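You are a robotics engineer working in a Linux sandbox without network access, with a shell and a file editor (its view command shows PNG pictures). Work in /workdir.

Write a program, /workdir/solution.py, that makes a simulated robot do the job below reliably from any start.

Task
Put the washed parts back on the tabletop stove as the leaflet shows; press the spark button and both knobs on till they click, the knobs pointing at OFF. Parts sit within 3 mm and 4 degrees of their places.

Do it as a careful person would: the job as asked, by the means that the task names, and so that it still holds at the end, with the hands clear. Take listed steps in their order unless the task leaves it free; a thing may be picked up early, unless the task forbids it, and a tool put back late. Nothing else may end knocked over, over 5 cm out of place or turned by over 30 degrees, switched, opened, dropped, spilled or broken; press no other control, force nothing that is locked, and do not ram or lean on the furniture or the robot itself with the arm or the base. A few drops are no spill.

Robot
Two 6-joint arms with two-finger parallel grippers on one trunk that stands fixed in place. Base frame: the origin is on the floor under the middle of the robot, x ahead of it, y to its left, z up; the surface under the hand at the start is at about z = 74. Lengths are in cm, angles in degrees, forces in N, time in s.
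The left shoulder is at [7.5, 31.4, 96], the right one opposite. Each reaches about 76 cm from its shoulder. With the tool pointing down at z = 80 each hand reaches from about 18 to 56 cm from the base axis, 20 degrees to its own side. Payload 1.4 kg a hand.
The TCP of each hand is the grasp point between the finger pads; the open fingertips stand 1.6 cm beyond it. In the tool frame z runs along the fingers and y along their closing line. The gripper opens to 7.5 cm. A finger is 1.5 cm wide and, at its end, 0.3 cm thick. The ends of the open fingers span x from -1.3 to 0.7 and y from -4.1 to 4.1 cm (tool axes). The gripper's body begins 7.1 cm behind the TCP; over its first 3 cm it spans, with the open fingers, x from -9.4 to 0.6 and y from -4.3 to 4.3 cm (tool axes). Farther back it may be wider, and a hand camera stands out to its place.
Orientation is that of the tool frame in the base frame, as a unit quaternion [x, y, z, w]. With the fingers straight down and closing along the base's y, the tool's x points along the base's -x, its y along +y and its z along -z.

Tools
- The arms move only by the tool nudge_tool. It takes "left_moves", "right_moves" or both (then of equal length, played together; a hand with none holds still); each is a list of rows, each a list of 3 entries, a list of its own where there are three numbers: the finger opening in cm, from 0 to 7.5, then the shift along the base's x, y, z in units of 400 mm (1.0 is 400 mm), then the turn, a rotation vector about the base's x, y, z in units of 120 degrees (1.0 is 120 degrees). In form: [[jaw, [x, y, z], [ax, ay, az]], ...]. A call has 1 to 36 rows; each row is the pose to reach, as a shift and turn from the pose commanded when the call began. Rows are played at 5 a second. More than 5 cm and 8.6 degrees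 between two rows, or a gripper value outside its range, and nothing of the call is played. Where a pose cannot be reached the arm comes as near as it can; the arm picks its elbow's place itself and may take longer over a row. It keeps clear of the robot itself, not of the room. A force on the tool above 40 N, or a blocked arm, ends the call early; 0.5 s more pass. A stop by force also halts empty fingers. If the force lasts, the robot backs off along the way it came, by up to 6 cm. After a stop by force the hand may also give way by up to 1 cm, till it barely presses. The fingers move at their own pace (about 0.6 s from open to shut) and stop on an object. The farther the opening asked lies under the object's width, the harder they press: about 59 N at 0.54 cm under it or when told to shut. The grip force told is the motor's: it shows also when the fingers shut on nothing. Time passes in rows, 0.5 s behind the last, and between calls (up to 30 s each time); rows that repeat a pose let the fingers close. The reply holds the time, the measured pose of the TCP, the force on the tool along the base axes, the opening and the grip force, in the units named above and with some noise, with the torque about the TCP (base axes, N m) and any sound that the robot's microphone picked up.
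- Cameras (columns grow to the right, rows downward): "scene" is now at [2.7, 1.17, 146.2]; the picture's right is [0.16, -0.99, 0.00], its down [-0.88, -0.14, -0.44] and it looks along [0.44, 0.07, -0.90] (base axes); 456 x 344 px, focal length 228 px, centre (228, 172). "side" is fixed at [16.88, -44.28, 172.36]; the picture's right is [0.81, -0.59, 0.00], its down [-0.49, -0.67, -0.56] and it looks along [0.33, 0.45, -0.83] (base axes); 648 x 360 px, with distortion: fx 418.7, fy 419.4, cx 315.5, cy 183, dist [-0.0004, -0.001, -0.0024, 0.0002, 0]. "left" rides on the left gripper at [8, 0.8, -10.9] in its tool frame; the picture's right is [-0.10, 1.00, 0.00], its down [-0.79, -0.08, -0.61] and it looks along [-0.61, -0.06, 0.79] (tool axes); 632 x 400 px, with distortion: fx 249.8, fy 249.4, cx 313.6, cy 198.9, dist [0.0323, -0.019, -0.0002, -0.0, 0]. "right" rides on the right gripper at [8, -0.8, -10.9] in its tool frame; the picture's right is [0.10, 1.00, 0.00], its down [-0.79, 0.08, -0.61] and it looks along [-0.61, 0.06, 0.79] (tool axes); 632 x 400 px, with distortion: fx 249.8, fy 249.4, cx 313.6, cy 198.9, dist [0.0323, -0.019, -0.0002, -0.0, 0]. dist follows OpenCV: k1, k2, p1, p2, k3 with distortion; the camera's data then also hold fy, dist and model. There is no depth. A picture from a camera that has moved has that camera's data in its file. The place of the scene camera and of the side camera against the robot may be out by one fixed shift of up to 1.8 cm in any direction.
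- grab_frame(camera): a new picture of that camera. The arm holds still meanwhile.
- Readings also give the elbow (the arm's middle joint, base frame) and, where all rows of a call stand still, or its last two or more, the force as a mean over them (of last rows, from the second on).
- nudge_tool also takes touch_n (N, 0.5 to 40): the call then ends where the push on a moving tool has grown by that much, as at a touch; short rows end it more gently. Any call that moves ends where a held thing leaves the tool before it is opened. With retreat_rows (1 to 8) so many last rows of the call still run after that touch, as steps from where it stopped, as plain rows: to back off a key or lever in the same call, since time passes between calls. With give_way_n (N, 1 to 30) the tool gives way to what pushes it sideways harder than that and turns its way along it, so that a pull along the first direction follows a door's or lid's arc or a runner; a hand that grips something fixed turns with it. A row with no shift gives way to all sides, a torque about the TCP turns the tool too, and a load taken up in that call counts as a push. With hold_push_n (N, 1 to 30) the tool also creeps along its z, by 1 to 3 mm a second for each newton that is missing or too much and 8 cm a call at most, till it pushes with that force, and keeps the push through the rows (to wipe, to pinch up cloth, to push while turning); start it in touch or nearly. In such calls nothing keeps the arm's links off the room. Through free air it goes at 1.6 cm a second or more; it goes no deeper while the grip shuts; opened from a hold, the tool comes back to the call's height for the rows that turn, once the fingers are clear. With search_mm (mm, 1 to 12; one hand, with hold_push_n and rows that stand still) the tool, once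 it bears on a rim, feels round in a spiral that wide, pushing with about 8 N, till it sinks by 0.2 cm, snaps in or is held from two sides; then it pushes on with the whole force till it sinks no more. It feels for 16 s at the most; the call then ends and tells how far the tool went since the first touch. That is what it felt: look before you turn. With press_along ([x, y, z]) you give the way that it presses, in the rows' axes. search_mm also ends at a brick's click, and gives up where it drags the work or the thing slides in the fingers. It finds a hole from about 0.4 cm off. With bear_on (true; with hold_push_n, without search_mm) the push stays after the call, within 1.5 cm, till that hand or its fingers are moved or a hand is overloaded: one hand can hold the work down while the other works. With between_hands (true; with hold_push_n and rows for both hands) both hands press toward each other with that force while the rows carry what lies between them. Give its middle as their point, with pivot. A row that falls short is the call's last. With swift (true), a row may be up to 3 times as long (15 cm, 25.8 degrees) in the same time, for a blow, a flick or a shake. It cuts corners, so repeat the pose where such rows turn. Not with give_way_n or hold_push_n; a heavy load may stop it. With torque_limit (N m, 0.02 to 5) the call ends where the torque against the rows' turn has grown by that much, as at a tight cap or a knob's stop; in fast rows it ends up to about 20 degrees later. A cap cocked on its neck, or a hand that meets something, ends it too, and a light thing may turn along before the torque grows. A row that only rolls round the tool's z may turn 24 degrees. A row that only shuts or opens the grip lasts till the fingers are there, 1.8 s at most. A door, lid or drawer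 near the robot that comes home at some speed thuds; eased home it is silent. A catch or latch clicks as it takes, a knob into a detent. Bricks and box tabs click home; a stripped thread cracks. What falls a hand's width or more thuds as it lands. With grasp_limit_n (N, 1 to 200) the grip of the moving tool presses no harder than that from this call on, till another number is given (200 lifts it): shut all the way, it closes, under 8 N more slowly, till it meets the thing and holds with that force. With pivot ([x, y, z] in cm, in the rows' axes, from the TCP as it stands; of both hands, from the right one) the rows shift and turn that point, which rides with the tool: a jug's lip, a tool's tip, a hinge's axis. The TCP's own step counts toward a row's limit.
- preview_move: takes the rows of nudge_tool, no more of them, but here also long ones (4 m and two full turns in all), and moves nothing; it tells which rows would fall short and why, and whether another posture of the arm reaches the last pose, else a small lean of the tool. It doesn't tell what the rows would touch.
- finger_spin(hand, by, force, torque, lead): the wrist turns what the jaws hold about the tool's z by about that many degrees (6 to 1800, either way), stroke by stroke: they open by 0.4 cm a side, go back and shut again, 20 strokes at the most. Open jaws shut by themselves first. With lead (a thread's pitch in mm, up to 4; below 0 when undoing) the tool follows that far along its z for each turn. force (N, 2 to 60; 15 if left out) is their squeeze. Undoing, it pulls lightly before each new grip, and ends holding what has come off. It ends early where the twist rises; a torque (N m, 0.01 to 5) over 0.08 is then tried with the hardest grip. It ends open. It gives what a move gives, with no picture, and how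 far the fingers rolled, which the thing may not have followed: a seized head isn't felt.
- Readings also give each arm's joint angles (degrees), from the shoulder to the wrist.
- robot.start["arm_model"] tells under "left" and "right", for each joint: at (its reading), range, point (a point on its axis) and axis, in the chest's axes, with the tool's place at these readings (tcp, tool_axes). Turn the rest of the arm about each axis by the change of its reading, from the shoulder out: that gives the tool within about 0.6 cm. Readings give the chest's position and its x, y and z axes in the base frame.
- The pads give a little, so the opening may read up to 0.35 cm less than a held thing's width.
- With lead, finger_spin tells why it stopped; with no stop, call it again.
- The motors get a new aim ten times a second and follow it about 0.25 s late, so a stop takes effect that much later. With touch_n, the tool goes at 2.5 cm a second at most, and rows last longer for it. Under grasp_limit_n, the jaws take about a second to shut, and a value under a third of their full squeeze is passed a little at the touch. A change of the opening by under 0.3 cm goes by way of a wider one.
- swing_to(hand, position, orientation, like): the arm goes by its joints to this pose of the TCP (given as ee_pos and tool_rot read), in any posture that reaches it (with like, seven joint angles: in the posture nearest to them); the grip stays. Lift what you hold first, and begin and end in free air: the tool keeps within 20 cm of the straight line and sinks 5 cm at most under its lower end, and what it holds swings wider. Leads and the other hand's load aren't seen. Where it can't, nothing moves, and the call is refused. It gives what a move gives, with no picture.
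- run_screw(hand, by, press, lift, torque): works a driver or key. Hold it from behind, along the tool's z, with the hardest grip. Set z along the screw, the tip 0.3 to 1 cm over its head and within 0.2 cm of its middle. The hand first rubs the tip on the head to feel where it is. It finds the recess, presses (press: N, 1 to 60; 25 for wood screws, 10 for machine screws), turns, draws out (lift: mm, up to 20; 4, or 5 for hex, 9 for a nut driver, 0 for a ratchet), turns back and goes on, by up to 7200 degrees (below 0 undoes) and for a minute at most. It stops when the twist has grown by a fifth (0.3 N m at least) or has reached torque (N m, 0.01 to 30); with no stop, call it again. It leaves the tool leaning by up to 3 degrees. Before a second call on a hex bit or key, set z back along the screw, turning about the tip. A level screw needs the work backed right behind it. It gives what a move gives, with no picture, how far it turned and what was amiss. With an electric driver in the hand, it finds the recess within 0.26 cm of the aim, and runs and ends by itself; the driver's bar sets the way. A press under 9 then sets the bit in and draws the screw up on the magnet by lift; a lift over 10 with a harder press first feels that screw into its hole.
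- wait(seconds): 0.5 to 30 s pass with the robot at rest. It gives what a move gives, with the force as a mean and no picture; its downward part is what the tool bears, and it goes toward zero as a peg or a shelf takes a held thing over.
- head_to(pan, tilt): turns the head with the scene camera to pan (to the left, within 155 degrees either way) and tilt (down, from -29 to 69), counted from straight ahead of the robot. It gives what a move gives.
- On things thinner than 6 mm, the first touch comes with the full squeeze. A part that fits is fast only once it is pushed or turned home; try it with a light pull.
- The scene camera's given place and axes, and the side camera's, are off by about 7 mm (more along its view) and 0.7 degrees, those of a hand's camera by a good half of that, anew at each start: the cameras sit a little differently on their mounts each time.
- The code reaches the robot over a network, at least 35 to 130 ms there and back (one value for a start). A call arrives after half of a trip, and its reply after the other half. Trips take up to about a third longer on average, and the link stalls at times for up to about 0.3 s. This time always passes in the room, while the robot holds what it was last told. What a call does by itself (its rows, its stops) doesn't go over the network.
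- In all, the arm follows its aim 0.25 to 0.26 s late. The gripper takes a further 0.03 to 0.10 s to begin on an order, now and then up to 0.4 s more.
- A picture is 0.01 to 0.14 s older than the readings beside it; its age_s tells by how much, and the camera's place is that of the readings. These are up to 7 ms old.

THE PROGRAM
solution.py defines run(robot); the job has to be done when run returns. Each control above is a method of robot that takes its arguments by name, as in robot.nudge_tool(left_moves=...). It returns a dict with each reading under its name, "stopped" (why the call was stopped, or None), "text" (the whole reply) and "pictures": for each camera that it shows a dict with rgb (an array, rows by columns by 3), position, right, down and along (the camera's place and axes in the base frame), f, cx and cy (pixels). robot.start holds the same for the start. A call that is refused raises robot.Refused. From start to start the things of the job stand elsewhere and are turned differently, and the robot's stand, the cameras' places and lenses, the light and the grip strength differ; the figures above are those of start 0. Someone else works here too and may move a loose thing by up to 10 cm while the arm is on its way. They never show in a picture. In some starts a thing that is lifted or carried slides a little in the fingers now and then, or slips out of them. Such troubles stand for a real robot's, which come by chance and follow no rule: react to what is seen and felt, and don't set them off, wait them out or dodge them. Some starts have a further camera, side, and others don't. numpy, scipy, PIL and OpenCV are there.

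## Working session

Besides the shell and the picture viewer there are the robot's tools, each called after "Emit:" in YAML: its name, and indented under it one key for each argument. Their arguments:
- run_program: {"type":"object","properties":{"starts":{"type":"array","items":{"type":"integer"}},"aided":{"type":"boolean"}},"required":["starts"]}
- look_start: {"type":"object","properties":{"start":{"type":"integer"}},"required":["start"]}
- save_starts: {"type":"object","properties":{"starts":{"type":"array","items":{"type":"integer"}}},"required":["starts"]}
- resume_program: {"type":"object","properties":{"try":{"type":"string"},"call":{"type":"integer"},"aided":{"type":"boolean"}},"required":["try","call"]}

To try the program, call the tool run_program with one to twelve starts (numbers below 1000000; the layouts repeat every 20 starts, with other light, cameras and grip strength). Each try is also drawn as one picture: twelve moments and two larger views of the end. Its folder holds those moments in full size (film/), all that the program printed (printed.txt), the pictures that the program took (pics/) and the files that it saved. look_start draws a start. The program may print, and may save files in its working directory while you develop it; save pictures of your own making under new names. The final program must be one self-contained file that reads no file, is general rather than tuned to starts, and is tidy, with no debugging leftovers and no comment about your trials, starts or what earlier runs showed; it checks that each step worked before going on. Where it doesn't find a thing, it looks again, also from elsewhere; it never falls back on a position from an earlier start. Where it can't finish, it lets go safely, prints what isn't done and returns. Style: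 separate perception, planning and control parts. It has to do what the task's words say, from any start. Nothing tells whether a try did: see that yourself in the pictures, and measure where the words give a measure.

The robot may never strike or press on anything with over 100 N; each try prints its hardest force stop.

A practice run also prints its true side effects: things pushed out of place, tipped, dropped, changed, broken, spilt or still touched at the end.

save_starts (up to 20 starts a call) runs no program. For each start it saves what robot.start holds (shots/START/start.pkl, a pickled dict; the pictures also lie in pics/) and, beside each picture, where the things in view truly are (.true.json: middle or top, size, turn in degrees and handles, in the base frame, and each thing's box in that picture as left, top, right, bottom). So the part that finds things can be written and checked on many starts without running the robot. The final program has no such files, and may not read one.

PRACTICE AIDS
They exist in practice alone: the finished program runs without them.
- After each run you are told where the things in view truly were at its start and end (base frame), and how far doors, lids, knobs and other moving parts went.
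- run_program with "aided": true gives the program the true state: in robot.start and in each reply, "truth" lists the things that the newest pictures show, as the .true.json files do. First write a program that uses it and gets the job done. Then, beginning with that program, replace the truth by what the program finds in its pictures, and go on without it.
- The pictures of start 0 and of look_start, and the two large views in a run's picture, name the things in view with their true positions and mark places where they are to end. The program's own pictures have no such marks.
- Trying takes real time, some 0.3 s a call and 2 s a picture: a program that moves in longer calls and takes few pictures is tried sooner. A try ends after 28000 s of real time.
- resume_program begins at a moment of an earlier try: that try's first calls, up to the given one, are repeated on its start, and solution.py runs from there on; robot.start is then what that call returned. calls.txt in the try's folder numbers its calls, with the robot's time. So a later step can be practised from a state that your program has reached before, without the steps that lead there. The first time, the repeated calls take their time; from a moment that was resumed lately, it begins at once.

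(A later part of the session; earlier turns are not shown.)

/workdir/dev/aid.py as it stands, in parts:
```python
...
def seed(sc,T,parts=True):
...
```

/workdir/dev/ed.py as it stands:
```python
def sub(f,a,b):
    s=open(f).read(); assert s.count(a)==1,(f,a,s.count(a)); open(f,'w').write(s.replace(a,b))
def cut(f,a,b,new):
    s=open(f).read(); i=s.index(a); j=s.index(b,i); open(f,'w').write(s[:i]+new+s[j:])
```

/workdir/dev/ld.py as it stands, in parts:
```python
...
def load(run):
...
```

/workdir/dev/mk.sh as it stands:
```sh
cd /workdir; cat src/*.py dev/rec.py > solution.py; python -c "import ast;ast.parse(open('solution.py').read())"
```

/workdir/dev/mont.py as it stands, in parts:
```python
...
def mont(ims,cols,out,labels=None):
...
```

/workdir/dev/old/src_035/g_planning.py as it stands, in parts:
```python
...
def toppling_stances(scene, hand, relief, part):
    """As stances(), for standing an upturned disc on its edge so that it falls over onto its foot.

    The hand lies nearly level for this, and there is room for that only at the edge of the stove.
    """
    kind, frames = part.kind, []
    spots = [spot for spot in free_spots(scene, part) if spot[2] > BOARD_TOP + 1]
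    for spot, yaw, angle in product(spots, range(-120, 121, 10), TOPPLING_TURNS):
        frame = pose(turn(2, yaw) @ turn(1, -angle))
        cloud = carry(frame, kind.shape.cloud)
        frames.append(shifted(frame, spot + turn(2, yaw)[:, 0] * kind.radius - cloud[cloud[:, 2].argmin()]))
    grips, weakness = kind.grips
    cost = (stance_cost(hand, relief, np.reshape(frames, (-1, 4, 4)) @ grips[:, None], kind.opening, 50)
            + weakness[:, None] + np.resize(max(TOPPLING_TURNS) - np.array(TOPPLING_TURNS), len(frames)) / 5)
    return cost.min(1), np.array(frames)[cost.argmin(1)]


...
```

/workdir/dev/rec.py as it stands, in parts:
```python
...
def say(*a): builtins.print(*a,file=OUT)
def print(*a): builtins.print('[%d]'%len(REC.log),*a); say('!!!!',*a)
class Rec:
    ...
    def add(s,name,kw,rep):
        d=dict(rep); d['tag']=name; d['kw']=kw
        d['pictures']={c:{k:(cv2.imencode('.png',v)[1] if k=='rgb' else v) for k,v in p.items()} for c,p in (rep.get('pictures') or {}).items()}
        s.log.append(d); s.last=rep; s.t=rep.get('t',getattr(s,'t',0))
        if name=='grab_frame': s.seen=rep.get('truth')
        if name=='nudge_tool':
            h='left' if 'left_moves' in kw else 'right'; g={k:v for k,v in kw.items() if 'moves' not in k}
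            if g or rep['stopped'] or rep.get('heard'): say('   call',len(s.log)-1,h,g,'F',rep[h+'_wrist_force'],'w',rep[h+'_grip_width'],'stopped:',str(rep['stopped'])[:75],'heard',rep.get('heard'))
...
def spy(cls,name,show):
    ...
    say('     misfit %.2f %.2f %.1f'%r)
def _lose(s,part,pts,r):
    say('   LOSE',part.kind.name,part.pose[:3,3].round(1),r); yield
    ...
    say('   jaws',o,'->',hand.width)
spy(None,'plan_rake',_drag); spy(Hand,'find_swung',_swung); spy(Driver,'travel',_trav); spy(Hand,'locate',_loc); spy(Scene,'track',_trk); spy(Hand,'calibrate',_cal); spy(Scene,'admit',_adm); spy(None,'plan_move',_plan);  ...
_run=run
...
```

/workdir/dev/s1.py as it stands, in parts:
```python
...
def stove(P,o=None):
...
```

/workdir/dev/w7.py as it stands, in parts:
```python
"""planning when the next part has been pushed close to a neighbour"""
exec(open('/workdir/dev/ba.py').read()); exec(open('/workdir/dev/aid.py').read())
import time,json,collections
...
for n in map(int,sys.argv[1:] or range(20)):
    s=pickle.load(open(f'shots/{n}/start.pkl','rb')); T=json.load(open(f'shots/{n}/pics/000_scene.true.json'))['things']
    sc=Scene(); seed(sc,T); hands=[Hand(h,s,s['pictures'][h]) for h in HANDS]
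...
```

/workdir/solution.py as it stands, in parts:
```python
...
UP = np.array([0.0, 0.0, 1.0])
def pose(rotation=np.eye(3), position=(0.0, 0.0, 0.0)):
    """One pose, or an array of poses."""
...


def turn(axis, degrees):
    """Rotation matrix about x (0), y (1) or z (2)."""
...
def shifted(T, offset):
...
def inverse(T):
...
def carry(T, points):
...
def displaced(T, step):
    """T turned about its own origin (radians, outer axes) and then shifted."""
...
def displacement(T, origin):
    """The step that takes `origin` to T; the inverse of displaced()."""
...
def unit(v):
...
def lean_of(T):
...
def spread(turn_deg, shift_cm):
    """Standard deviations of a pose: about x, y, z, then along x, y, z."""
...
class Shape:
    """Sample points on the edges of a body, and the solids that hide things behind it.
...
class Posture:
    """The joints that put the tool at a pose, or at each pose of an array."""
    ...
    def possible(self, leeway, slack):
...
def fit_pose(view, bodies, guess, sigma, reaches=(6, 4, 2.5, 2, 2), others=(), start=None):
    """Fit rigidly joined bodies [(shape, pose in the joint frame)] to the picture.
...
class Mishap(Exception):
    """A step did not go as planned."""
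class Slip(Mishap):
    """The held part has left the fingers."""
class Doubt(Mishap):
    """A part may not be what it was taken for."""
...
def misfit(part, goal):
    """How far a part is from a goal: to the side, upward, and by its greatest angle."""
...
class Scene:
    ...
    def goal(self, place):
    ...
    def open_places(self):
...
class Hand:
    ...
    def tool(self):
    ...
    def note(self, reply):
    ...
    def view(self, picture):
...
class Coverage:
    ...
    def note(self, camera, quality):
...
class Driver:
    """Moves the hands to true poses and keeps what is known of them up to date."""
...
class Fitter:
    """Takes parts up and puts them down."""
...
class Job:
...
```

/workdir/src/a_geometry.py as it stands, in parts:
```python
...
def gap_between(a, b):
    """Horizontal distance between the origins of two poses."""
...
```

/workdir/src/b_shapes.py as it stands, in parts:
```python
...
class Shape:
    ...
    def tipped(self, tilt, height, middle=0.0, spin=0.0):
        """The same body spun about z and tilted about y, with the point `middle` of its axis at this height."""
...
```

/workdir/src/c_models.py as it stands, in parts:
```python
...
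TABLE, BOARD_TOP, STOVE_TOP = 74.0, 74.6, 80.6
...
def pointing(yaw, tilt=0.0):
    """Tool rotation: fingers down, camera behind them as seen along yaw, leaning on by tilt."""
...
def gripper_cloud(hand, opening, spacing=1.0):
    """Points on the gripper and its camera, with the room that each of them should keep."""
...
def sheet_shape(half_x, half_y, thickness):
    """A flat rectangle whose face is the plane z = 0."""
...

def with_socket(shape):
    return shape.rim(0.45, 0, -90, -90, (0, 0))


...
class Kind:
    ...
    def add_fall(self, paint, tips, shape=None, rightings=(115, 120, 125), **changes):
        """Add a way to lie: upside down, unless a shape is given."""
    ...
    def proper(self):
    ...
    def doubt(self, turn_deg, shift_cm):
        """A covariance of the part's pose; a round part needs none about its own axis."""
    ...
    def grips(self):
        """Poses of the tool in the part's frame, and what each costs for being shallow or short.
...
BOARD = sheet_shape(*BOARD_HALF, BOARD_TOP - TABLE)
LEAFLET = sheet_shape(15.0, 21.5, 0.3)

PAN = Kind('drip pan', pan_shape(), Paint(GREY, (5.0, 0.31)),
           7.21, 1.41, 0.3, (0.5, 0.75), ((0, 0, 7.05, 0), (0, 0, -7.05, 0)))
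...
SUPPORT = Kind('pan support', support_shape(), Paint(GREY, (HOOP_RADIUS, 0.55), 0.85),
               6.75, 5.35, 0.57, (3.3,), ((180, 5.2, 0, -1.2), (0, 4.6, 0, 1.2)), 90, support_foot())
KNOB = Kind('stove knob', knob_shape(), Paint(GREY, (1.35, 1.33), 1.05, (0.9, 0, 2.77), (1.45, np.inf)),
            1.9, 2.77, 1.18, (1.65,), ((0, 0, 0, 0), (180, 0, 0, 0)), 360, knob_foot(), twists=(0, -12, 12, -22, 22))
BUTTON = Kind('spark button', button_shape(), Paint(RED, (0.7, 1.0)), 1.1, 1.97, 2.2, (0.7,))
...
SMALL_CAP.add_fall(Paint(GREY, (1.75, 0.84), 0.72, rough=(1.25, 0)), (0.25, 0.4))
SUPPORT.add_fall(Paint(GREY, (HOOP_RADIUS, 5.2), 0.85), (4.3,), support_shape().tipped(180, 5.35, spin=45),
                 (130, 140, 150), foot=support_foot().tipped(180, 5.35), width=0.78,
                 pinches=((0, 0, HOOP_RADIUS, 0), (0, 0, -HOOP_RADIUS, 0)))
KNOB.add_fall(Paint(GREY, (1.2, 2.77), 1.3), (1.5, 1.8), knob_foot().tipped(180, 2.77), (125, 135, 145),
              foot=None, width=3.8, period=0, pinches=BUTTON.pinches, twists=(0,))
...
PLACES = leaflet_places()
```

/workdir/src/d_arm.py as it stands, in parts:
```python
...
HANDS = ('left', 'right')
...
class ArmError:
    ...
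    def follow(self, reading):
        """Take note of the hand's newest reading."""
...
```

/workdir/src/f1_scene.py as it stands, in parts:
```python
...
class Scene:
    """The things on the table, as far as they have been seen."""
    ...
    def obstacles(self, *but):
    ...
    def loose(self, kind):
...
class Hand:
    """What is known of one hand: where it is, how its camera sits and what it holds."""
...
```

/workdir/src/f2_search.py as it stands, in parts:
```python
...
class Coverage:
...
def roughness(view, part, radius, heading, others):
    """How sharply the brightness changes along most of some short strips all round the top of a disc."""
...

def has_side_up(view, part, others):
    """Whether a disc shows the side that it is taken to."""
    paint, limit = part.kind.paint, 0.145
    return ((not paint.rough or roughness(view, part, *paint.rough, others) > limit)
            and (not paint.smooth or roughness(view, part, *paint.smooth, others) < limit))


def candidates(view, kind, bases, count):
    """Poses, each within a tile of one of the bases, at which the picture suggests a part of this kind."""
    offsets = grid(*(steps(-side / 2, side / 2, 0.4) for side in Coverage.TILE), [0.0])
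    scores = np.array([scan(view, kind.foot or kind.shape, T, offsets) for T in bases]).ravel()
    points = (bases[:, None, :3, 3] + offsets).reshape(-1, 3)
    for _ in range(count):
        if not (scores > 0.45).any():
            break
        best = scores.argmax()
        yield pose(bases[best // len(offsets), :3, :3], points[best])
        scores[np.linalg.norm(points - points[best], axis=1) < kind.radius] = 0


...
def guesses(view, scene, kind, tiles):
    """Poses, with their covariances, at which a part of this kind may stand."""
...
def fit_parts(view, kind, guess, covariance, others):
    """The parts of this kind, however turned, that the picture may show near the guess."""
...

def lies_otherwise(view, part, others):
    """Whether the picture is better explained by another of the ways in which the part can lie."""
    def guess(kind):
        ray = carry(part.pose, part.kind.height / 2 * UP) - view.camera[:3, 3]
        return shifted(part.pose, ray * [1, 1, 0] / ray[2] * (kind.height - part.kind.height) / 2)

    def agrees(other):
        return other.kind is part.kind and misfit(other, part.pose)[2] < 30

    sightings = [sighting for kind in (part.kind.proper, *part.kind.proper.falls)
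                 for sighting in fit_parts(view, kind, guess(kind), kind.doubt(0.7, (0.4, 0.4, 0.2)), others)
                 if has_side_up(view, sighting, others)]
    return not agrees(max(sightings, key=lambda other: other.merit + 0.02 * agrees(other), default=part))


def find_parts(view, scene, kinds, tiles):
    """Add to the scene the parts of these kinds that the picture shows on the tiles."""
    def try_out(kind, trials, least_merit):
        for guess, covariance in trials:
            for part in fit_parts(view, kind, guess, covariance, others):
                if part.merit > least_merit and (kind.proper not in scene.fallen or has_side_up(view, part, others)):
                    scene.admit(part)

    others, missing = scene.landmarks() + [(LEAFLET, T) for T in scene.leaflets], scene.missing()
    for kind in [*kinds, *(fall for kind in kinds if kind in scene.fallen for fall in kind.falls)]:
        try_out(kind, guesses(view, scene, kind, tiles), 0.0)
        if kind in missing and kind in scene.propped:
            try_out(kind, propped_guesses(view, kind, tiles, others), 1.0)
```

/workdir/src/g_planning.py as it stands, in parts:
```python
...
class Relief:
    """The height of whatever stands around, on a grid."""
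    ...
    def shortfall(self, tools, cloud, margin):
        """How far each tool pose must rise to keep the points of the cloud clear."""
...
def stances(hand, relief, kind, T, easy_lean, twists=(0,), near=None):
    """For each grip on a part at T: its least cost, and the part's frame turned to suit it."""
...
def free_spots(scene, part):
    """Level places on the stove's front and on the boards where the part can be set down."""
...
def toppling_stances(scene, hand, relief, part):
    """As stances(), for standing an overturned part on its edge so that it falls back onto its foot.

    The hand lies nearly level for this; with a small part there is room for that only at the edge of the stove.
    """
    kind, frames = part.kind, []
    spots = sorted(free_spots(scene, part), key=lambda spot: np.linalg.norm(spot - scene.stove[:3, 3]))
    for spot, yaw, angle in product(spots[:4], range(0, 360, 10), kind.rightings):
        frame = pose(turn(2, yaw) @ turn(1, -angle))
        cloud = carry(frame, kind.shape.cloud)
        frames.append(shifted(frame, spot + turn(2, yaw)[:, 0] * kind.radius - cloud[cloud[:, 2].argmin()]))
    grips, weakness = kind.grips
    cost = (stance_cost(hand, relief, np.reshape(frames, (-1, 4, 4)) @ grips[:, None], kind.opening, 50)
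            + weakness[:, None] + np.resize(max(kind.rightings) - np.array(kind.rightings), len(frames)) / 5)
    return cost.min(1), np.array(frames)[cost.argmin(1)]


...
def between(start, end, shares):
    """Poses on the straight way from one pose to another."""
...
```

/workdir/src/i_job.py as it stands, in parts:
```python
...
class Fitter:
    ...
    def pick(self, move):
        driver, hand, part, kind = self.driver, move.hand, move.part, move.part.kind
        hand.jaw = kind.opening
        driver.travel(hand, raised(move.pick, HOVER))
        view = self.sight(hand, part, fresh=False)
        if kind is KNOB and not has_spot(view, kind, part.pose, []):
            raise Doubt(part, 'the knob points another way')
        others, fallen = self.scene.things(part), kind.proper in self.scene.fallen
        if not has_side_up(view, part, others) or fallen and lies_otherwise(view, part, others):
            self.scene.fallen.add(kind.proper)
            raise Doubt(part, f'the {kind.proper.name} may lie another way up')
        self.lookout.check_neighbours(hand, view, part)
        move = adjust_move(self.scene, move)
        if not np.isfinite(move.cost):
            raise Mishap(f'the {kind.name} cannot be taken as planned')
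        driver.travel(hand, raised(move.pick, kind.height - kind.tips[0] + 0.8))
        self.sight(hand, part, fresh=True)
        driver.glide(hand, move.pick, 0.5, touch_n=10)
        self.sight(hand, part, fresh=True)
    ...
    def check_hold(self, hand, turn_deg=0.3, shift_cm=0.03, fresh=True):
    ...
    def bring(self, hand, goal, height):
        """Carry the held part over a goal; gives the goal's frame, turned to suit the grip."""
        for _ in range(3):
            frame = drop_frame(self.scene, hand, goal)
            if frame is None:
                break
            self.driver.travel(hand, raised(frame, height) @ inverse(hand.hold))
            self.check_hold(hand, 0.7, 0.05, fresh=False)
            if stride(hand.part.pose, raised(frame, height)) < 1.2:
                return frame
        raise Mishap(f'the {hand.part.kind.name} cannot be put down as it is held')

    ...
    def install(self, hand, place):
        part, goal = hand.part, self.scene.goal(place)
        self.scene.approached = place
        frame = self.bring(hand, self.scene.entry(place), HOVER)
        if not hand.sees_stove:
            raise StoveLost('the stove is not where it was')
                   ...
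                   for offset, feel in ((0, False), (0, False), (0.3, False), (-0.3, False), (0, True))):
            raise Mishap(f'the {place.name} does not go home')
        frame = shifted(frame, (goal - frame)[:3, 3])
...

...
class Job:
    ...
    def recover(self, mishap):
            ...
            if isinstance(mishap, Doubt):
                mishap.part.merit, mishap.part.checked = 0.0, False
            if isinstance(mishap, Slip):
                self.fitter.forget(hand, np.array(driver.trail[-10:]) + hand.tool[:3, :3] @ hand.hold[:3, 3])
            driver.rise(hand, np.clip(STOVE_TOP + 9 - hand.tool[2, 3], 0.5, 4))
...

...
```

```bash
cd /workdir && cat > dev/x6.py <<'E'
import pickle,numpy as np,collections,sys
sys.path.insert(0,'/workdir/dev'); from mont import mont
ims=[];labs=[]
for f in ('sb','sk'):
    R=pickle.load(open(f'/tmp/{f}.pkl','rb')); print(f,len(R))
    lab=lambda t:'up' if t<25 else '180' if t>165 else '129' if 120<t<138 else '90' if 80<t<100 else None
    ok=lambda p: abs(p[4])<.35 or (f=='sk' and p[4]>0) or (p[5]>.56)==(p[4]<0)
    for hc in (0,.05,.1,.15):
        C=collections.Counter()
        for run,k,t,y,P,im in R:
            if not lab(t): continue
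            Q=sorted([p for p in P if ok(p) and (p[0]=='up' or p[1]>1.1)],key=lambda p:-p[1]-hc*(p[0]=='up'))
            g=Q[0][0] if Q else '-'; C[lab(t),g]+=1
            if hc==.05 and g not in (lab(t),'-'): ims.append(im); labs.append('%s %d %s %.2f'%(run[9:],k,g,Q[0][1])); print('    ',run,k,t,[(p[0],*np.round(p[1:6],2).tolist()) for p in Q[:3]])
        print(hc,sorted(C.items()))
mont(ims[:28],7,'/workdir/v/a.png',labs[:28])
E
python dev/x6.py
```

```text
sb 258
0 [(('180', '-'), 6), (('180', '180'), 17), (('90', '90'), 65), (('90', 'up'), 1), (('up', '-'), 8), (('up', '180'), 1), (('up', 'up'), 160)]
     036_start0 253 88 [('up', 1.36, -0.0, 0.1, 0.68, 0.48), ('90', 1.41, 127.55, 0.1, 0.78, 0.44), ('90', 1.34, 127.71, 0.0, 0.78, 0.44)]
     036_start1 508 180 [('up', 1.39, -0.0, 0.08, 0.71, 0.53), ('180', 1.4, -0.0, 0.34, -0.66, 0.61), ('90', 1.18, -116.0, 0.06, 0.76, 0.24)]
     036_start2 276 90 [('up', 1.48, 0.0, 0.01, 0.78, 0.49), ('90', 1.49, -49.99, 0.03, -0.61, 0.78), ('90', 1.48, -49.39, 0.01, -0.61, 0.75)]
     036_start2 345 86 [('up', 1.46, -0.0, 0.11, 0.72, 0.39), ('90', 1.41, 65.0, 0.38, -0.67, 0.91), ('90', 1.38, 65.02, 0.49, -0.67, 0.93)]
     036_start3 263 86 [('up', 1.37, 0.0, 0.05, 0.73, 0.52), ('90', 1.38, -89.81, 0.13, 0.74, 0.38), ('90', 1.37, -89.76, 0.06, 0.74, 0.29)]
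     036_start5 233 0 [('180', 1.42, 0.0, 0.07, -0.8, 0.57), ('90', 1.2, -120.62, 0.06, 0.62, 0.28), ('up', 1.09, -0.0, 0.12, 0.83, 0.52)]
0.05 [(('180', '-'), 6), (('180', '180'), 16), (('180', 'up'), 1), (('90', '90'), 62), (('90', 'up'), 4), (('up', '-'), 8), (('up', '180'), 1), (('up', 'up'), 160)]
0.1 [(('180', '-'), 6), (('180', '180'), 16), (('180', 'up'), 1), (('90', '90'), 56), (('90', 'up'), 10), (('up', '-'), 8), (('up', '180'), 1), (('up', 'up'), 160)]
0.15 [(('180', '-'), 6), (('180', '180'), 16), (('180', 'up'), 1), (('90', '90'), 51), (('90', 'up'), 15), (('up', '-'), 8), (('up', '180'), 1), (('up', 'up'), 160)]
sk 146
0 [(('129', '129'), 37), (('129', '90'), 1), (('180', '-'), 4), (('180', '129'), 2), (('180', '180'), 36), (('90', '-'), 4), (('90', '90'), 19), (('up', '-'), 4), (('up', '180'), 1), (('up', 'up'), 38)]
     036_start3 133 129 [('90', 1.51, -140.73, 0.37, 0.34, 0.31), ('129', 1.41, -140.38, 0.86, -0.3, 0.95)]
     036_start4 51 0 [('180', 1.38, -0.01, 11.49, 0.06, 0.0)]
     036_start4 170 180 [('129', 1.55, 107.28, 47.89, -0.98, 0.92), ('129', 1.54, -68.43, 35.64, -0.99, 0.92)]
     034_start1015 302 180 [('129', 1.44, 90.97, 44.67, -0.94, 0.97), ('129', 1.36, -129.96, 28.47, -0.99, 0.97), ('129', 1.25, -100.41, 22.0, -0.96, 0.97)]
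0.05 [(('129', '129'), 37), (('129', '90'), 1), (('180', '-'), 4), (('180', '129'), 2), (('180', '180'), 36), (('90', '-'), 4), (('90', '90'), 19), (('up', '-'), 4), (('up', '180'), 1), (('up', 'up'), 38)]
0.1 [(('129', '129'), 37), (('129', '90'), 1), (('180', '-'), 4), (('180', '129'), 2), (('180', '180'), 36), (('90', '-'), 4), (('90', '90'), 19), (('up', '-'), 4), (('up', '180'), 1), (('up', 'up'), 38)]
0.15 [(('129', '129'), 37), (('129', '90'), 1), (('180', '-'), 4), (('180', '129'), 2), (('180', '180'), 36), (('90', '-'), 4), (('90', '90'), 19), (('up', '-'), 4), (('up', '180'), 1), (('up', 'up'), 38)]
```

View /workdir/v/a.png

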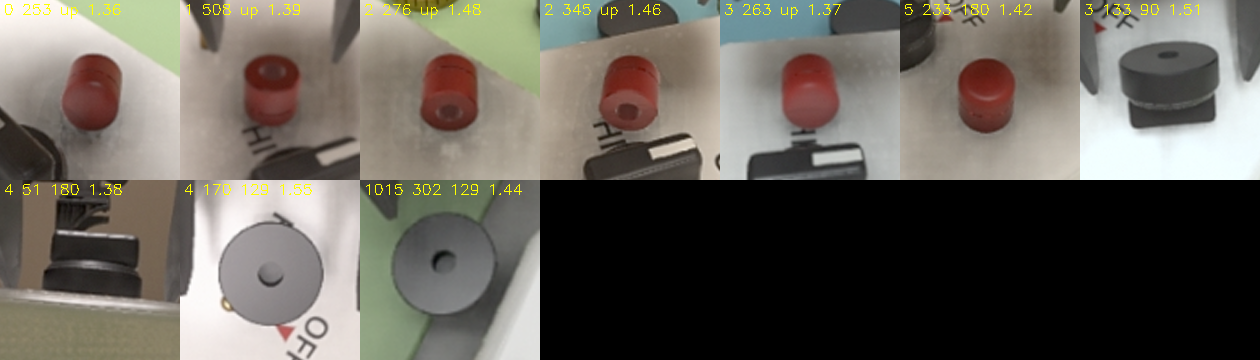

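```bash
cd /workdir && python - <<'E'
exec(open('dev/ed.py').read())
f='src/c_models.py'
sub(f,'''LEAFLET = sheet_shape(15.0, 21.5, 0.3)
''','''LEAFLET = sheet_shape(15.0, 21.5, 0.3)
SOCKET = with_socket(Shape(spacing=0.1))
''')
sub(f,'''def with_socket(shape):
''','''def with_socket(shape):
    """The shape with the mouth of the hole in its foot that takes a stem."""
''')
f='src/f2_search.py'
cut(f,'def has_side_up','def candidates','''def has_end_up(view, part):
    """Whether the end of a knob or button that faces the camera has a socket if it is the foot, and only then."""
    kind, foot = part.kind.proper, part.pose @ part.kind.shape.frame
    elevation = unit(carry(inverse(foot), view.camera[:3, 3]))[2]
    if -0.35 < elevation < (0.35 if kind is BUTTON else np.inf):
        return True
    end = foot if elevation < 0 else foot @ pose(turn(1, 180), kind.height * UP)
    return (fit_pose(view, [(SOCKET, pose())], end, spread(0.01, 0.1), (3, 2, 2)).support > 0.58) == (elevation < 0)


def has_side_up(view, part, others):
    """Whether a part shows the side that it is taken to."""
    if part.kind.proper in (KNOB, BUTTON):
        return has_end_up(view, part)
    paint, limit = part.kind.paint, 0.145
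    return ((not paint.rough or roughness(view, part, *paint.rough, others) > limit)
            and (not paint.smooth or roughness(view, part, *paint.smooth, others) < limit))


''')
sub(f,"try_out(kind, guesses(view, scene, kind, tiles), 0.0)","try_out(kind, guesses(view, scene, kind, tiles), 1.1 if kind.origin else 0.0)")
sub(f,"max(sightings, key=lambda other: other.merit + 0.02 * agrees(other), default=part)","max(sightings, key=lambda other: other.merit, default=part)")
cut(f,'def lies_otherwise','def find_parts','''def lies_otherwise(view, part, others):
    """Whether the picture is better explained by another of the ways in which the part can lie."""
    ray = carry(part.pose, part.kind.height / 2 * UP) - view.camera[:3, 3]
    sightings = [replace(part, merit=1.1)]
    for kind in (part.kind.proper, *part.kind.proper.falls):
        guess = shifted(part.pose, ray * [1, 1, 0] / ray[2] * (kind.height - part.kind.height) / 2)
        sightings += [other for other in fit_parts(view, kind, guess, kind.doubt(0.7, (0.4, 0.4, 0.2)), others)
                      if has_side_up(view, other, others)]
    best = max(sightings, key=lambda other: other.merit)
    return best.kind is not part.kind or misfit(best, part.pose)[2] > 30


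''')
f='src/i_job.py'
sub(f,'''            self.scene.fallen.add(kind.proper)
            raise Doubt(part, f'the {kind.proper.name} may''','''            raise Doubt(part, f'the {kind.proper.name} may''')
sub(f,'''                mishap.part.merit, mishap.part.checked = 0.0, False
''','''                mishap.part.merit, mishap.part.checked = 0.0, False
                self.scene.fallen.add(mishap.part.kind.proper)
''')
sub(f,'''            raise Mishap(f'the {place.name} does not go home')''','''            self.scene.fallen.add(part.kind)
            raise Mishap(f'the {place.name} does not go home')''')
sub(f,"self.check_hold(hand, 0.7, 0.05, fresh=False)","self.check_hold(hand, 0.7, 0.05, fresh=hand.part.kind.origin is BUTTON)    # its top may glare")
sub('dev/rec.py'," spy(None,'misfit',_mis);"," spy(Fitter,'verify',_ver);")
sub('dev/rec.py',"def _lose(","def _ver(s,part,place,seen):\n    say('     misfit %.2f %.2f %.1f'%misfit(part,s.scene.goal(place))); yield\ndef _lose(")
E
sh dev/mk.sh; cat dev/t_tip.py >> solution.py
```

```text
(no output)
```

Emit:
run_program:
  starts: [1,6,7,8]
  aided: true

```text
start 1: the program ran to its end; ended at 744 s after 418 calls; force stops 0; side effects: none; picture: runs/037_start1/film.png
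truly, at the start (base frame, cm): tabletop stove middle [40.7, 18.0, 78.3], turned -90.0 degrees; drip pan middle [51.5, 57.8, 75.3], turned -91.0 degrees; pan support middle [32.2, 58.0, 77.3], turned -91.0 degrees; large burner head middle [55.3, 43.1, 75.7], turned -91.0 degrees; large flame ring middle [67.5, -12.4, 74.6], turned 30.0 degrees; large burner cap middle [37.3, 43.3, 75.3], turned -91.0 degrees; drip pan middle [54.5, -30.7, 75.3], turned -31.0 degrees; pan support middle [30.4, -31.3, 77.3], turned -16.0 degrees; small burner head middle [52.9, -11.0, 75.7], turned -109.0 degrees; small flame ring middle [46.3, 43.2, 75.2], turned -91.0 degrees; small burner cap middle [41.6, -10.6, 75.3], turned 179.0 degrees; stove knob middle [29.0, 41.9, 76.0], turned 24.0 degrees; stove knob middle [30.4, -7.1, 76.0], turned -152.0 degrees; spark button middle [32.5, -12.5, 75.6], turned -170.0 degrees; green draining board middle [39.7, -17.3, 74.3], turned -88.0 degrees; teal draining board middle [41.9, 52.2, 74.3], turned -91.0 degrees
truly, at the end (base frame, cm): tabletop stove middle [40.6, 18.0, 78.3], turned -90.0 degrees; drip pan middle [44.0, 27.5, 81.3], turned -81.0 degrees; pan support middle [44.0, 27.5, 83.6], turned -180.0 degrees; large burner head middle [55.3, 43.0, 75.7], turned -91.0 degrees; large flame ring middle [67.5, -12.4, 74.6], turned 30.0 degrees; large burner cap middle [37.3, 43.3, 75.3], turned -91.0 degrees; drip pan middle [44.0, 8.6, 81.3], turned -43.0 degrees; pan support middle [44.2, 8.5, 83.6], turned 90.0 degrees; small burner head middle [52.9, -11.0, 75.7], turned -109.0 degrees; small flame ring middle [46.3, 43.2, 75.2], turned -91.0 degrees; small burner cap middle [41.6, -10.6, 75.3], turned 179.0 degrees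; stove knob middle [31.2, 27.5, 82.0], turned -89.0 degrees; stove knob middle [31.2, 8.5, 82.0], turned -88.0 degrees; spark button middle [31.2, 18.0, 81.6], turned 53.0 degrees; teal draining board middle [41.9, 52.2, 74.3], turned -91.0 degrees; sauced tortilla middle [55.2, -64.6, 75.9]
[95] in test:
[95] test: cannot tip; trying again
[125] in test:
[125] test: cannot tip; trying again
[197] test: tipped stove knob () by 110 -> 129 seen [(115,)]
[219] righted stove knob (115,) by 115 -> 0 seen [()]
[263] test: tipped stove knob () by 90 -> 90 seen [(75,)]
[267] the stove knob may lie another way up; trying again
[289] righted stove knob (75,) by 75 -> 0 seen [()]
[331] test: tipped spark button () by 90 -> 90 seen [(85,)]
[351] test: tipped spark button (85,) by 80 -> 180 seen [(90,)]
[369] righted spark button (90,) by 90 -> 88 seen [(85,)]
[389] righted spark button (85,) by 85 -> 0 seen [()]
[419] All parts are in their places.

start 6: the program ran to its end; ended at 729 s after 444 calls; force stops 0; side effects: none; picture: runs/037_start6/film.png
truly, at the start (base frame, cm): tabletop stove middle [45.7, 13.0, 78.3], turned -90.0 degrees; drip pan middle [55.6, 53.4, 75.3], turned -92.0 degrees; pan support middle [36.3, 54.0, 77.3], turned -92.0 degrees; large burner head middle [59.1, 38.6, 75.7], turned -92.0 degrees; large flame ring middle [46.8, -11.5, 75.2], turned -48.0 degrees; large burner cap middle [41.1, 39.2, 75.3], turned -92.0 degrees; drip pan middle [57.5, -35.3, 75.3], turned 93.0 degrees; pan support middle [34.7, -28.2, 77.3], turned 10.0 degrees; small burner head middle [59.6, -13.2, 75.7], turned -90.0 degrees; small flame ring middle [50.1, 38.9, 75.2], turned -92.0 degrees; small burner cap middle [70.6, -12.6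, 74.7], turned -168.0 degrees; stove knob middle [33.7, 43.5, 76.0], turned -162.0 degrees; stove knob middle [35.7, -13.8, 76.0], turned -110.0 degrees; spark button middle [45.5, -23.7, 75.6], turned 91.0 degrees; teal draining board middle [45.9, 48.0, 74.3], turned -92.0 degrees; green draining board middle [46.1, -22.2, 74.3], turned -90.0 degrees
truly, at the end (base frame, cm): tabletop stove middle [45.6, 13.0, 78.3], turned -90.0 degrees; drip pan middle [49.0, 22.6, 81.3], turned -168.0 degrees; pan support middle [49.0, 22.5, 83.6], turned -180.0 degrees; large burner head middle [59.1, 38.6, 75.7], turned -92.0 degrees; large flame ring middle [46.8, -11.5, 75.2], turned -48.0 degrees; large burner cap middle [41.1, 39.2, 75.3], turned -92.0 degrees; drip pan middle [48.9, 3.4, 81.3], turned 93.0 degrees; pan support middle [49.0, 3.5, 83.6], turned 0.0 degrees; small burner head middle [59.6, -13.2, 75.7], turned -90.0 degrees; small flame ring middle [50.1, 38.9, 75.2], turned -92.0 degrees; small burner cap middle [70.6, -12.6, 74.7], turned -168.0 degrees; stove knob middle [36.2, 22.5, 82.0], turned -90.0 degrees; stove knob middle [36.2, 3.5, 82.0], turned -89.0 degrees; spark button middle [36.2, 13.0, 81.6], turned 39.0 degrees; teal draining board middle [45.9, 48.0, 74.3], turned -92.0 degrees; green draining board middle [46.1, -22.2, 74.3], turned -90.0 degrees
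[85] in test:
[85] test: cannot tip; trying again
[112] in test:
[112] test: cannot tip; trying again
[161] test: tipped stove knob () by 90 -> 90 seen [(75,)]
[163] the stove knob may lie another way up; trying again
[186] righted stove knob (75,) by 75 -> 0 seen [()]
[265] test: tipped stove knob () by 110 -> 129 seen [(115,)]
[286] test: tipped stove knob (115,) by 51 -> 180 seen [(145,)]
[306] righted stove knob (145,) by 125 -> 0 seen [()]
[351] test: tipped spark button () by 90 -> 88 seen [(85,)]
[372] test: tipped spark button (85,) by 80 -> 180 seen [(90,)]
[392] righted spark button (90,) by 90 -> 90 seen [(85,)]
[415] righted spark button (85,) by 85 -> 0 seen [()]
[445] All parts are in their places.

start 7: the program ran to its end; ended at 800 s after 453 calls; force stops 0; side effects: none; picture: runs/037_start7/film.png
truly, at the start (base frame, cm): tabletop stove middle [40.6, 8.0, 78.3], turned -90.0 degrees; drip pan middle [50.6, 48.9, 75.3], turned -90.0 degrees; pan support middle [31.3, 48.9, 77.3], turned -90.0 degrees; large burner head middle [54.6, 34.2, 75.7], turned -90.0 degrees; large flame ring middle [45.6, -18.2, 75.2], turned -90.0 degrees; large burner cap middle [36.6, 34.2, 75.3], turned -90.0 degrees; drip pan middle [61.2, -33.6, 75.1], turned 57.0 degrees; pan support middle [37.0, -37.9, 77.3], turned 62.0 degrees; small burner head middle [55.3, -14.7, 75.7], turned 8.0 degrees; small flame ring middle [45.6, 34.2, 75.2], turned -90.0 degrees; small burner cap middle [34.8, -15.6, 75.3], turned -143.0 degrees; stove knob middle [29.3, 37.8, 76.0], turned 93.0 degrees; stove knob middle [24.2, -18.2, 76.0], turned -120.0 degrees; spark button middle [41.1, -25.4, 75.6], turned -90.0 degrees; green draining board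 middle [41.1, -27.2, 74.3], turned -90.0 degrees; teal draining board middle [41.1, 43.2, 74.3], turned -90.0 degrees
truly, at the end (base frame, cm): tabletop stove middle [40.6, 8.0, 78.3], turned -90.0 degrees; drip pan middle [44.0, 17.6, 81.3], turned -124.0 degrees; pan support middle [44.0, 17.6, 83.6], turned 180.0 degrees; large burner head middle [54.6, 34.2, 75.7], turned -90.0 degrees; large flame ring middle [45.6, -18.2, 75.2], turned -90.0 degrees; large burner cap middle [36.6, 34.2, 75.3], turned -90.0 degrees; drip pan middle [43.9, -1.5, 81.3], turned 39.0 degrees; pan support middle [43.9, -1.5, 83.6], turned 90.0 degrees; small burner head middle [55.3, -14.8, 75.7], turned 8.0 degrees; small flame ring middle [45.6, 34.2, 75.2], turned -90.0 degrees; small burner cap middle [34.8, -15.6, 75.3], turned -143.0 degrees; stove knob middle [31.2, 17.5, 82.0], turned -89.0 degrees; stove knob middle [31.2, -1.5, 82.0], turned -92.0 degrees; spark button middle [31.2, 8.0, 81.6], turned -130.0 degrees; teal draining board middle [41.1, 43.2, 74.3], turned -90.0 degrees; green draining board middle [41.1, -27.2, 74.3], turned -90.0 degrees
[101] in test:
[101] test: cannot tip; trying again
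[123] in test:
[123] test: cannot tip; trying again
[184] test: tipped stove knob () by 120 -> 129 seen [(115,)]
[203] test: tipped stove knob (115,) by 51 -> 180 seen [(145,)]
[223] righted stove knob (145,) by 125 -> 0 seen [()]
[281] test: tipped stove knob () by 110 -> 129 seen [(115,)]
[301] test: tipped stove knob (115,) by 51 -> 180 seen [(145,)]
[322] righted stove knob (145,) by 125 -> 0 seen [()]
[364] test: tipped spark button () by 90 -> 90 seen [(85,)]
[384] test: tipped spark button (85,) by 80 -> 180 seen [(90,)]
[402] righted spark button (90,) by 90 -> 90 seen [(85,)]
[422] righted spark button (85,) by 85 -> 0 seen []
[454] All parts are in their places.

start 8: the program ran to its end; ended at 682 s after 403 calls; force stops 0; side effects: none; picture: runs/037_start8/film.png
truly, at the start (base frame, cm): tabletop stove middle [40.6, 8.0, 78.3], turned -90.0 degrees; drip pan middle [50.6, 48.9, 75.3], turned -90.0 degrees; pan support middle [31.3, 48.9, 77.3], turned -90.0 degrees; large burner head middle [54.6, 34.2, 75.7], turned -90.0 degrees; large flame ring middle [43.0, -38.9, 75.2], turned 28.0 degrees; large burner cap middle [36.6, 34.2, 75.3], turned -90.0 degrees; drip pan middle [60.2, -35.0, 75.2], turned -61.0 degrees; pan support middle [28.7, -29.4, 77.3], turned -5.0 degrees; small burner head middle [58.4, -17.4, 75.7], turned -176.0 degrees; small flame ring middle [45.6, 34.2, 75.2], turned -90.0 degrees; small burner cap middle [46.1, -22.5, 75.3], turned -83.0 degrees; stove knob middle [24.0, 35.0, 76.0], turned 66.0 degrees; stove knob middle [38.2, -14.9, 76.0], turned -120.0 degrees; spark button middle [41.1, -30.0, 75.6], turned 102.0 degrees; green draining board middle [41.1, -27.2, 74.3], turned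 -90.0 degrees; teal draining board middle [41.1, 43.2, 74.3], turned -90.0 degrees
truly, at the end (base frame, cm): tabletop stove middle [40.6, 8.0, 78.3], turned -90.0 degrees; drip pan middle [44.0, 17.5, 81.3], turned -124.0 degrees; pan support middle [44.1, 17.5, 83.6], turned -180.0 degrees; large burner head middle [54.6, 34.2, 75.7], turned -90.0 degrees; large flame ring middle [43.0, -38.9, 75.2], turned 28.0 degrees; large burner cap middle [36.6, 34.2, 75.3], turned -90.0 degrees; drip pan middle [44.0, -1.5, 81.3], turned -73.0 degrees; pan support middle [44.0, -1.4, 83.6], turned 90.0 degrees; small burner head middle [58.4, -17.4, 75.7], turned -176.0 degrees; small flame ring middle [45.6, 34.2, 75.2], turned -90.0 degrees; small burner cap middle [46.1, -22.5, 75.3], turned -83.0 degrees; stove knob middle [31.2, 17.5, 82.0], turned -89.0 degrees; stove knob middle [31.2, -1.5, 82.0], turned -92.0 degrees; spark button middle [31.2, 8.0, 81.6], turned 32.0 degrees; teal draining board middle [41.1, 43.2, 74.3], turned -90.0 degrees; green draining board middle [41.1, -27.2, 74.3], turned -90.0 degrees
[90] in test:
[90] test: cannot tip; trying again
[113] in test:
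[113] test: cannot tip; trying again
[176] test: tipped stove knob () by 90 -> 90 seen [(75,)]
[196] righted stove knob (75,) by 75 -> 0 seen [(), ()]
[263] test: tipped stove knob () by 110 -> 129 seen [(115,)]
[283] test: tipped stove knob (115,) by 51 -> 180 seen [(145,)]
[307] righted stove knob (145,) by 125 -> 0 seen []
[351] test: tipped spark button () by 90 -> 88 seen [(85,)]
[369] righted spark button (85,) by 85 -> 0 seen []
[404] All parts are in their places.
```

```bash
cd /workdir && cat > dev/x7.py <<'E'
exec(open('/workdir/dev/ba.py').read()); exec(open('/workdir/dev/aid.py').read())
import time,json
U=SUPPORT.falls[0]
fake=replace(SUPPORT,origin=SUPPORT,rightings=U.rightings,shape=SUPPORT.shape.tipped(0,0,0,-45),width=.78,tips=(.15,.25),pinches=U.pinches)
for n in map(int,sys.argv[1:]):
    s=pickle.load(open(f'shots/{n}/start.pkl','rb')); T=json.load(open(f'shots/{n}/pics/000_scene.true.json'))['things']
    sc=Scene(); seed(sc,T); hands=[Hand(h,s,s['pictures'][h]) for h in HANDS]
    for h in hands: h.error.follow(pose(pointing(0),(25,48 if h.name=='left' else -48,100)))
    for place in PLACES[:10]:
        part=min(sc.loose(place.kind),key=lambda p:gap_between(p.pose,sc.goal(place)))
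        if place.kind is SUPPORT:
            for kind in (U,fake):
                part.kind=kind; relief=Relief(sc.obstacles(part)); t=time.time(); tl=np.array([np.degrees(np.arcsin(g[0,2])) for g in kind.grips[0]])
                for h in hands:
                    a=stances(h,relief,kind,part.pose,35)[0]; b=toppling_stances(sc,h,relief,part)[0]
                    r=lambda c:(tl[np.isfinite(c)].min().round(),tl[np.isfinite(c)].max().round(),c.min().round(1)) if np.isfinite(c).any() else None
                    print(n,place.name,kind is U,h.name,np.array(r(a)),np.array(r(b)),(a+b).min().round(1),len(free_spots(sc,part)))
            part.kind=SUPPORT
        part.place=place; part.pose=sc.goal(place)
E
OMP_NUM_THREADS=1 python dev/x7.py 1 6 7; cat src/d_arm.py | sed -n 1,75p
```

```text
1 left pan support True left [-45.  65.   0.] None inf 46
1 left pan support True right None None inf 46
1 left pan support False left [-40.  53.   0.] None inf 46
1 left pan support False right None None inf 46
1 right pan support True left [50.  65.   1.9] None inf 51
1 right pan support True right [-45.  65.   0.] None inf 51
1 right pan support False left [48.  55.   1.7] None inf 51
1 right pan support False right [-45.   55.    0.1] None inf 51
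6 left pan support True left [-45.  65.   0.] None inf 31
6 left pan support True right None None inf 31
6 left pan support False left [-40.  55.   0.] None inf 31
6 left pan support False right None None inf 31
6 right pan support True left [-45.   65.    1.5] None inf 33
6 right pan support True right [-45.  65.   0.] None inf 33
6 right pan support False left [40.  55.   1.3] None inf 33
6 right pan support False right [-40.  55.   0.] None inf 33
7 left pan support True left [-45.  60.   0.] None inf 31
7 left pan support True right None None inf 31
7 left pan support False left [-40.  55.   0.] None inf 31
7 left pan support False right None None inf 31
7 right pan support True left None None inf 36
7 right pan support True right [-45.  65.   0.] None inf 36
7 right pan support False left None None inf 36
7 right pan support False right [-40.  55.   0.] None inf 36
# ======================================================================================
# Model of an arm: its kinematics, and how far the hand truly is from its readings
# ======================================================================================

HANDS = ('left', 'right')
SHOULDER = {'left': np.array([6.0, 30.0, 96.0]), 'right': np.array([6.0, -30.0, 96.0])}
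UPPER_ARM, FOREARM, FOREARM_BEND = 26.4, np.hypot(6.0, 24.5), np.arctan2(6.0, 24.5)
WRIST = np.array([-4.4, 0.0, -16.63])    # in the tool's frame
JOINT_RANGE = np.array([[-148, 148], [-88, 118], [2, 163], [-88, 88], [2, 178], [-118, 118]])
BASE_FRONT, BASE_TOP, CHEST_FRONT = 16.0, 86.5, 11.3    # the arm keeps its hand out of these
HAND_CORNERS = np.array(box((-8.4, 0.7), (-6.4, 6.4), (-7.2,)) + box((0.7,), (-6.4, 6.4), (-5.3,))
                        + box((0.6,), (-4.0, 4.0), (1.6,)) + box((8.9,), (-2.4, 2.4), (-10.2,))
                        + box((10.2,), (-2.4, 2.4), (-12.0,)))


class Posture:
    """The joints that put the tool at a pose, or at each pose of an array."""

    def __init__(self, hand, T):
        x, z = T[..., :3, 0], T[..., :3, 2]
        wrist = T[..., :3, :3] @ WRIST + T[..., :3, 3]
        away = wrist - SHOULDER[hand]
        out = unit(away * [1, 1, 0])
        across = np.cross(UP, out)
        link = unit(z - dot(z, across)[..., None] * across)
        bend_axis = np.cross(across, link) * -1
        shoulder, knuckle = SHOULDER[hand] + 2.0 * out, wrist - 7.4 * link
        far, high = dot(knuckle - shoulder, out), (knuckle - shoulder)[..., 2]
        span = np.hypot(far, high)
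        fold = np.arccos(np.clip((span ** 2 - UPPER_ARM ** 2 - FOREARM ** 2) / (2 * UPPER_ARM * FOREARM), -1, 1))
        lift = np.arctan2(far, high) - np.arctan2(FOREARM * np.sin(fold), UPPER_ARM + FOREARM * np.cos(fold))
        pitch = np.arctan2(dot(link, out), link[..., 2]) % (2 * np.pi)
        elbow = shoulder + UPPER_ARM * (np.sin(lift)[..., None] * out + np.cos(lift)[..., None] * UP)
        self.T, self.out = T, out
        self.joints = np.degrees(np.stack([
            np.arctan2(out[..., 1], out[..., 0]), lift, fold + FOREARM_BEND,
            pitch - lift - fold - FOREARM_BEND, np.arccos(-dot(z, across)),
            np.arctan2(dot(x, np.cross(bend_axis, z)), -dot(x, bend_axis))], -1))
        self.slack = UPPER_ARM + FOREARM - span
        self.hinges = [(SHOULDER[hand], UP), (shoulder, across), (elbow, across), (knuckle, across),
                       (wrist, bend_axis), (wrist, z)]

    @cached_property
    def leeway(self):
        """Degrees to the nearest end of a joint's range; 1 cm to the robot's body counts as 3."""
        x, _, z = np.moveaxis(self.T[..., :3, :3] @ HAND_CORNERS.T + self.T[..., :3, 3:], -2, 0)
        to_body = np.minimum(np.maximum(x - BASE_FRONT, z - BASE_TOP), x - CHEST_FRONT).min(-1)
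        to_ends = np.minimum(self.joints - JOINT_RANGE[:, 0], JOINT_RANGE[:, 1] - self.joints).min(-1)
        return np.minimum(to_ends, 3 * to_body)

    def possible(self, leeway, slack):
        return (self.leeway > leeway) & (self.slack > slack)


class ArmError:
    """A Kalman filter on what parts the true pose of a hand from its reading.

    Its state holds, six numbers each: the joints' zero errors, the place of the arm, the place
    of the tool on the wrist, the joints' play, their sag, and a rest that fades as the hand moves.
    """

    REST = spread(0.12, 0.06)

    def __init__(self, hand):
        self.hand = hand
        self.state = np.r_[np.zeros(6), 0, -0.01, 0, 0, 0, 0, 0, 0.003, 0, 0.04, 0, -0.2,
                           -0.085, -0.025, 0, 0, -0.05, -0.01, 0, 0, 0, 0.06, 0.05, 0.07, np.zeros(6)]
        self.covariance = np.diag(np.r_[
            1.0, 1.0, 1.0, 3.0, 3.0, 3.0, spread((0.3, 0.2, 1.2), (1.4, 1.4, 0.4)), spread(0.15, 0.07),
            [0.03] * 6, 0, 0.005, 0.005, 0.04, 0.04, 0.04, self.REST] ** 2)
        self.play = np.zeros(6)
        self.reading = None

    def follow(self, reading):
        """Take note of the hand's newest reading."""
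```

```bash
cd /workdir && python - <<'E'
exec(open('dev/ed.py').read())
f='src/c_models.py'
cut(f,'SUPPORT.add_fall(','KNOB.add_fall(','')
f='src/g_planning.py'
sub(f,'''    The hand lies nearly level for this; with a small part there is room for that only at the edge of the stove.
''','''    The hand may lie nearly level for this, and there is room for that only at the edge of the stove.
''')
sub(f,'''    spots = sorted(free_spots(scene, part), key=lambda spot: np.linalg.norm(spot - scene.stove[:3, 3]))
    for spot, yaw, angle in product(spots[:4], ''','''    spots = [spot for spot in free_spots(scene, part) if spot[2] > BOARD_TOP + 1]
    for spot, yaw, angle in product(spots, ''')
E
cat > dev/t_fall.py <<'E'


# development only: let knobs and the button fall from high up until they tip over, on the assembled stove
import random,collections
_play=Driver.play; _dropped=collections.Counter(); RND=None; _righted=set()
Job.ATTEMPTS=24
def play(d,hand,readings,**guards):
    global RND
    place=d.scene.open_places()[:1] if hand.part else None
    if place and hand.part.kind in (KNOB,BUTTON) and place[0] not in _righted and _dropped[place[0]]<3 and not guards and len(readings)>5:
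        RND=RND or random.Random(round(d.scene.stove[0,3]*1000))
        _dropped[place[0]]+=1; up=RND.uniform(2,5); a=RND.choice((-1,1))*RND.uniform(30,45)
        end=displaced(hand.aim,np.r_[np.radians(a)*hand.aim[:3,RND.randint(0,1)],0,0,up+3]); batch=between(hand.aim,end,[.15,.3,.45,.6,.75,.9,1,1,1,1])
        if not Posture(hand.name,batch).possible(2,.5).all() or Relief(d.scene.obstacles(hand.part)).shortfall(hand.tool@inverse(hand.aim)@batch,gripper_cloud(hand.name,4.0),1.2).max()>-.5: return _play(d,hand,readings,**guards)
        moves=[displacement(T,hand.aim) for T in batch]
        R=[[hand.part.kind.opening if i>=6 else hand.jaw,(m[3:]/40).tolist(),(np.degrees(m[:3])/120).tolist()] for i,m in enumerate(moves)]
        reply=d.robot.nudge_tool(**{hand.name+'_moves':R})
        for h in d.hands: h.note(reply)
        hand.aim=between(batch[-1],hand.error.reading,[1.0 if reply['stopped'] else .35])[0]; d.trail=d.trail[-4:]+[T[:3,3] for T in batch]
        raise Slip('forced drop of '+hand.part.kind.name)
    return _play(d,hand,readings,**guards)
Driver.play=play
_topple=Fitter.topple
def topple(s,hand,goal):
    kind=hand.part.kind; _righted.add(s.scene.open_places()[0]); _topple(s,hand,goal)
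    c=[t for t in (REC.seen or []) if t['name']==kind.proper.name]
    t=min(c,key=lambda t:np.linalg.norm(np.array(t['centre'])-goal[:3,3])) if c else {}
    print('righted',kind.proper.name,kind.rightings[-1:],'by %.0f ->'%lean_of(goal),t.get('tilt'))
Fitter.topple=topple
E
sh dev/mk.sh; cat dev/t_fall.py >> solution.py
```

```text
(no output)
```

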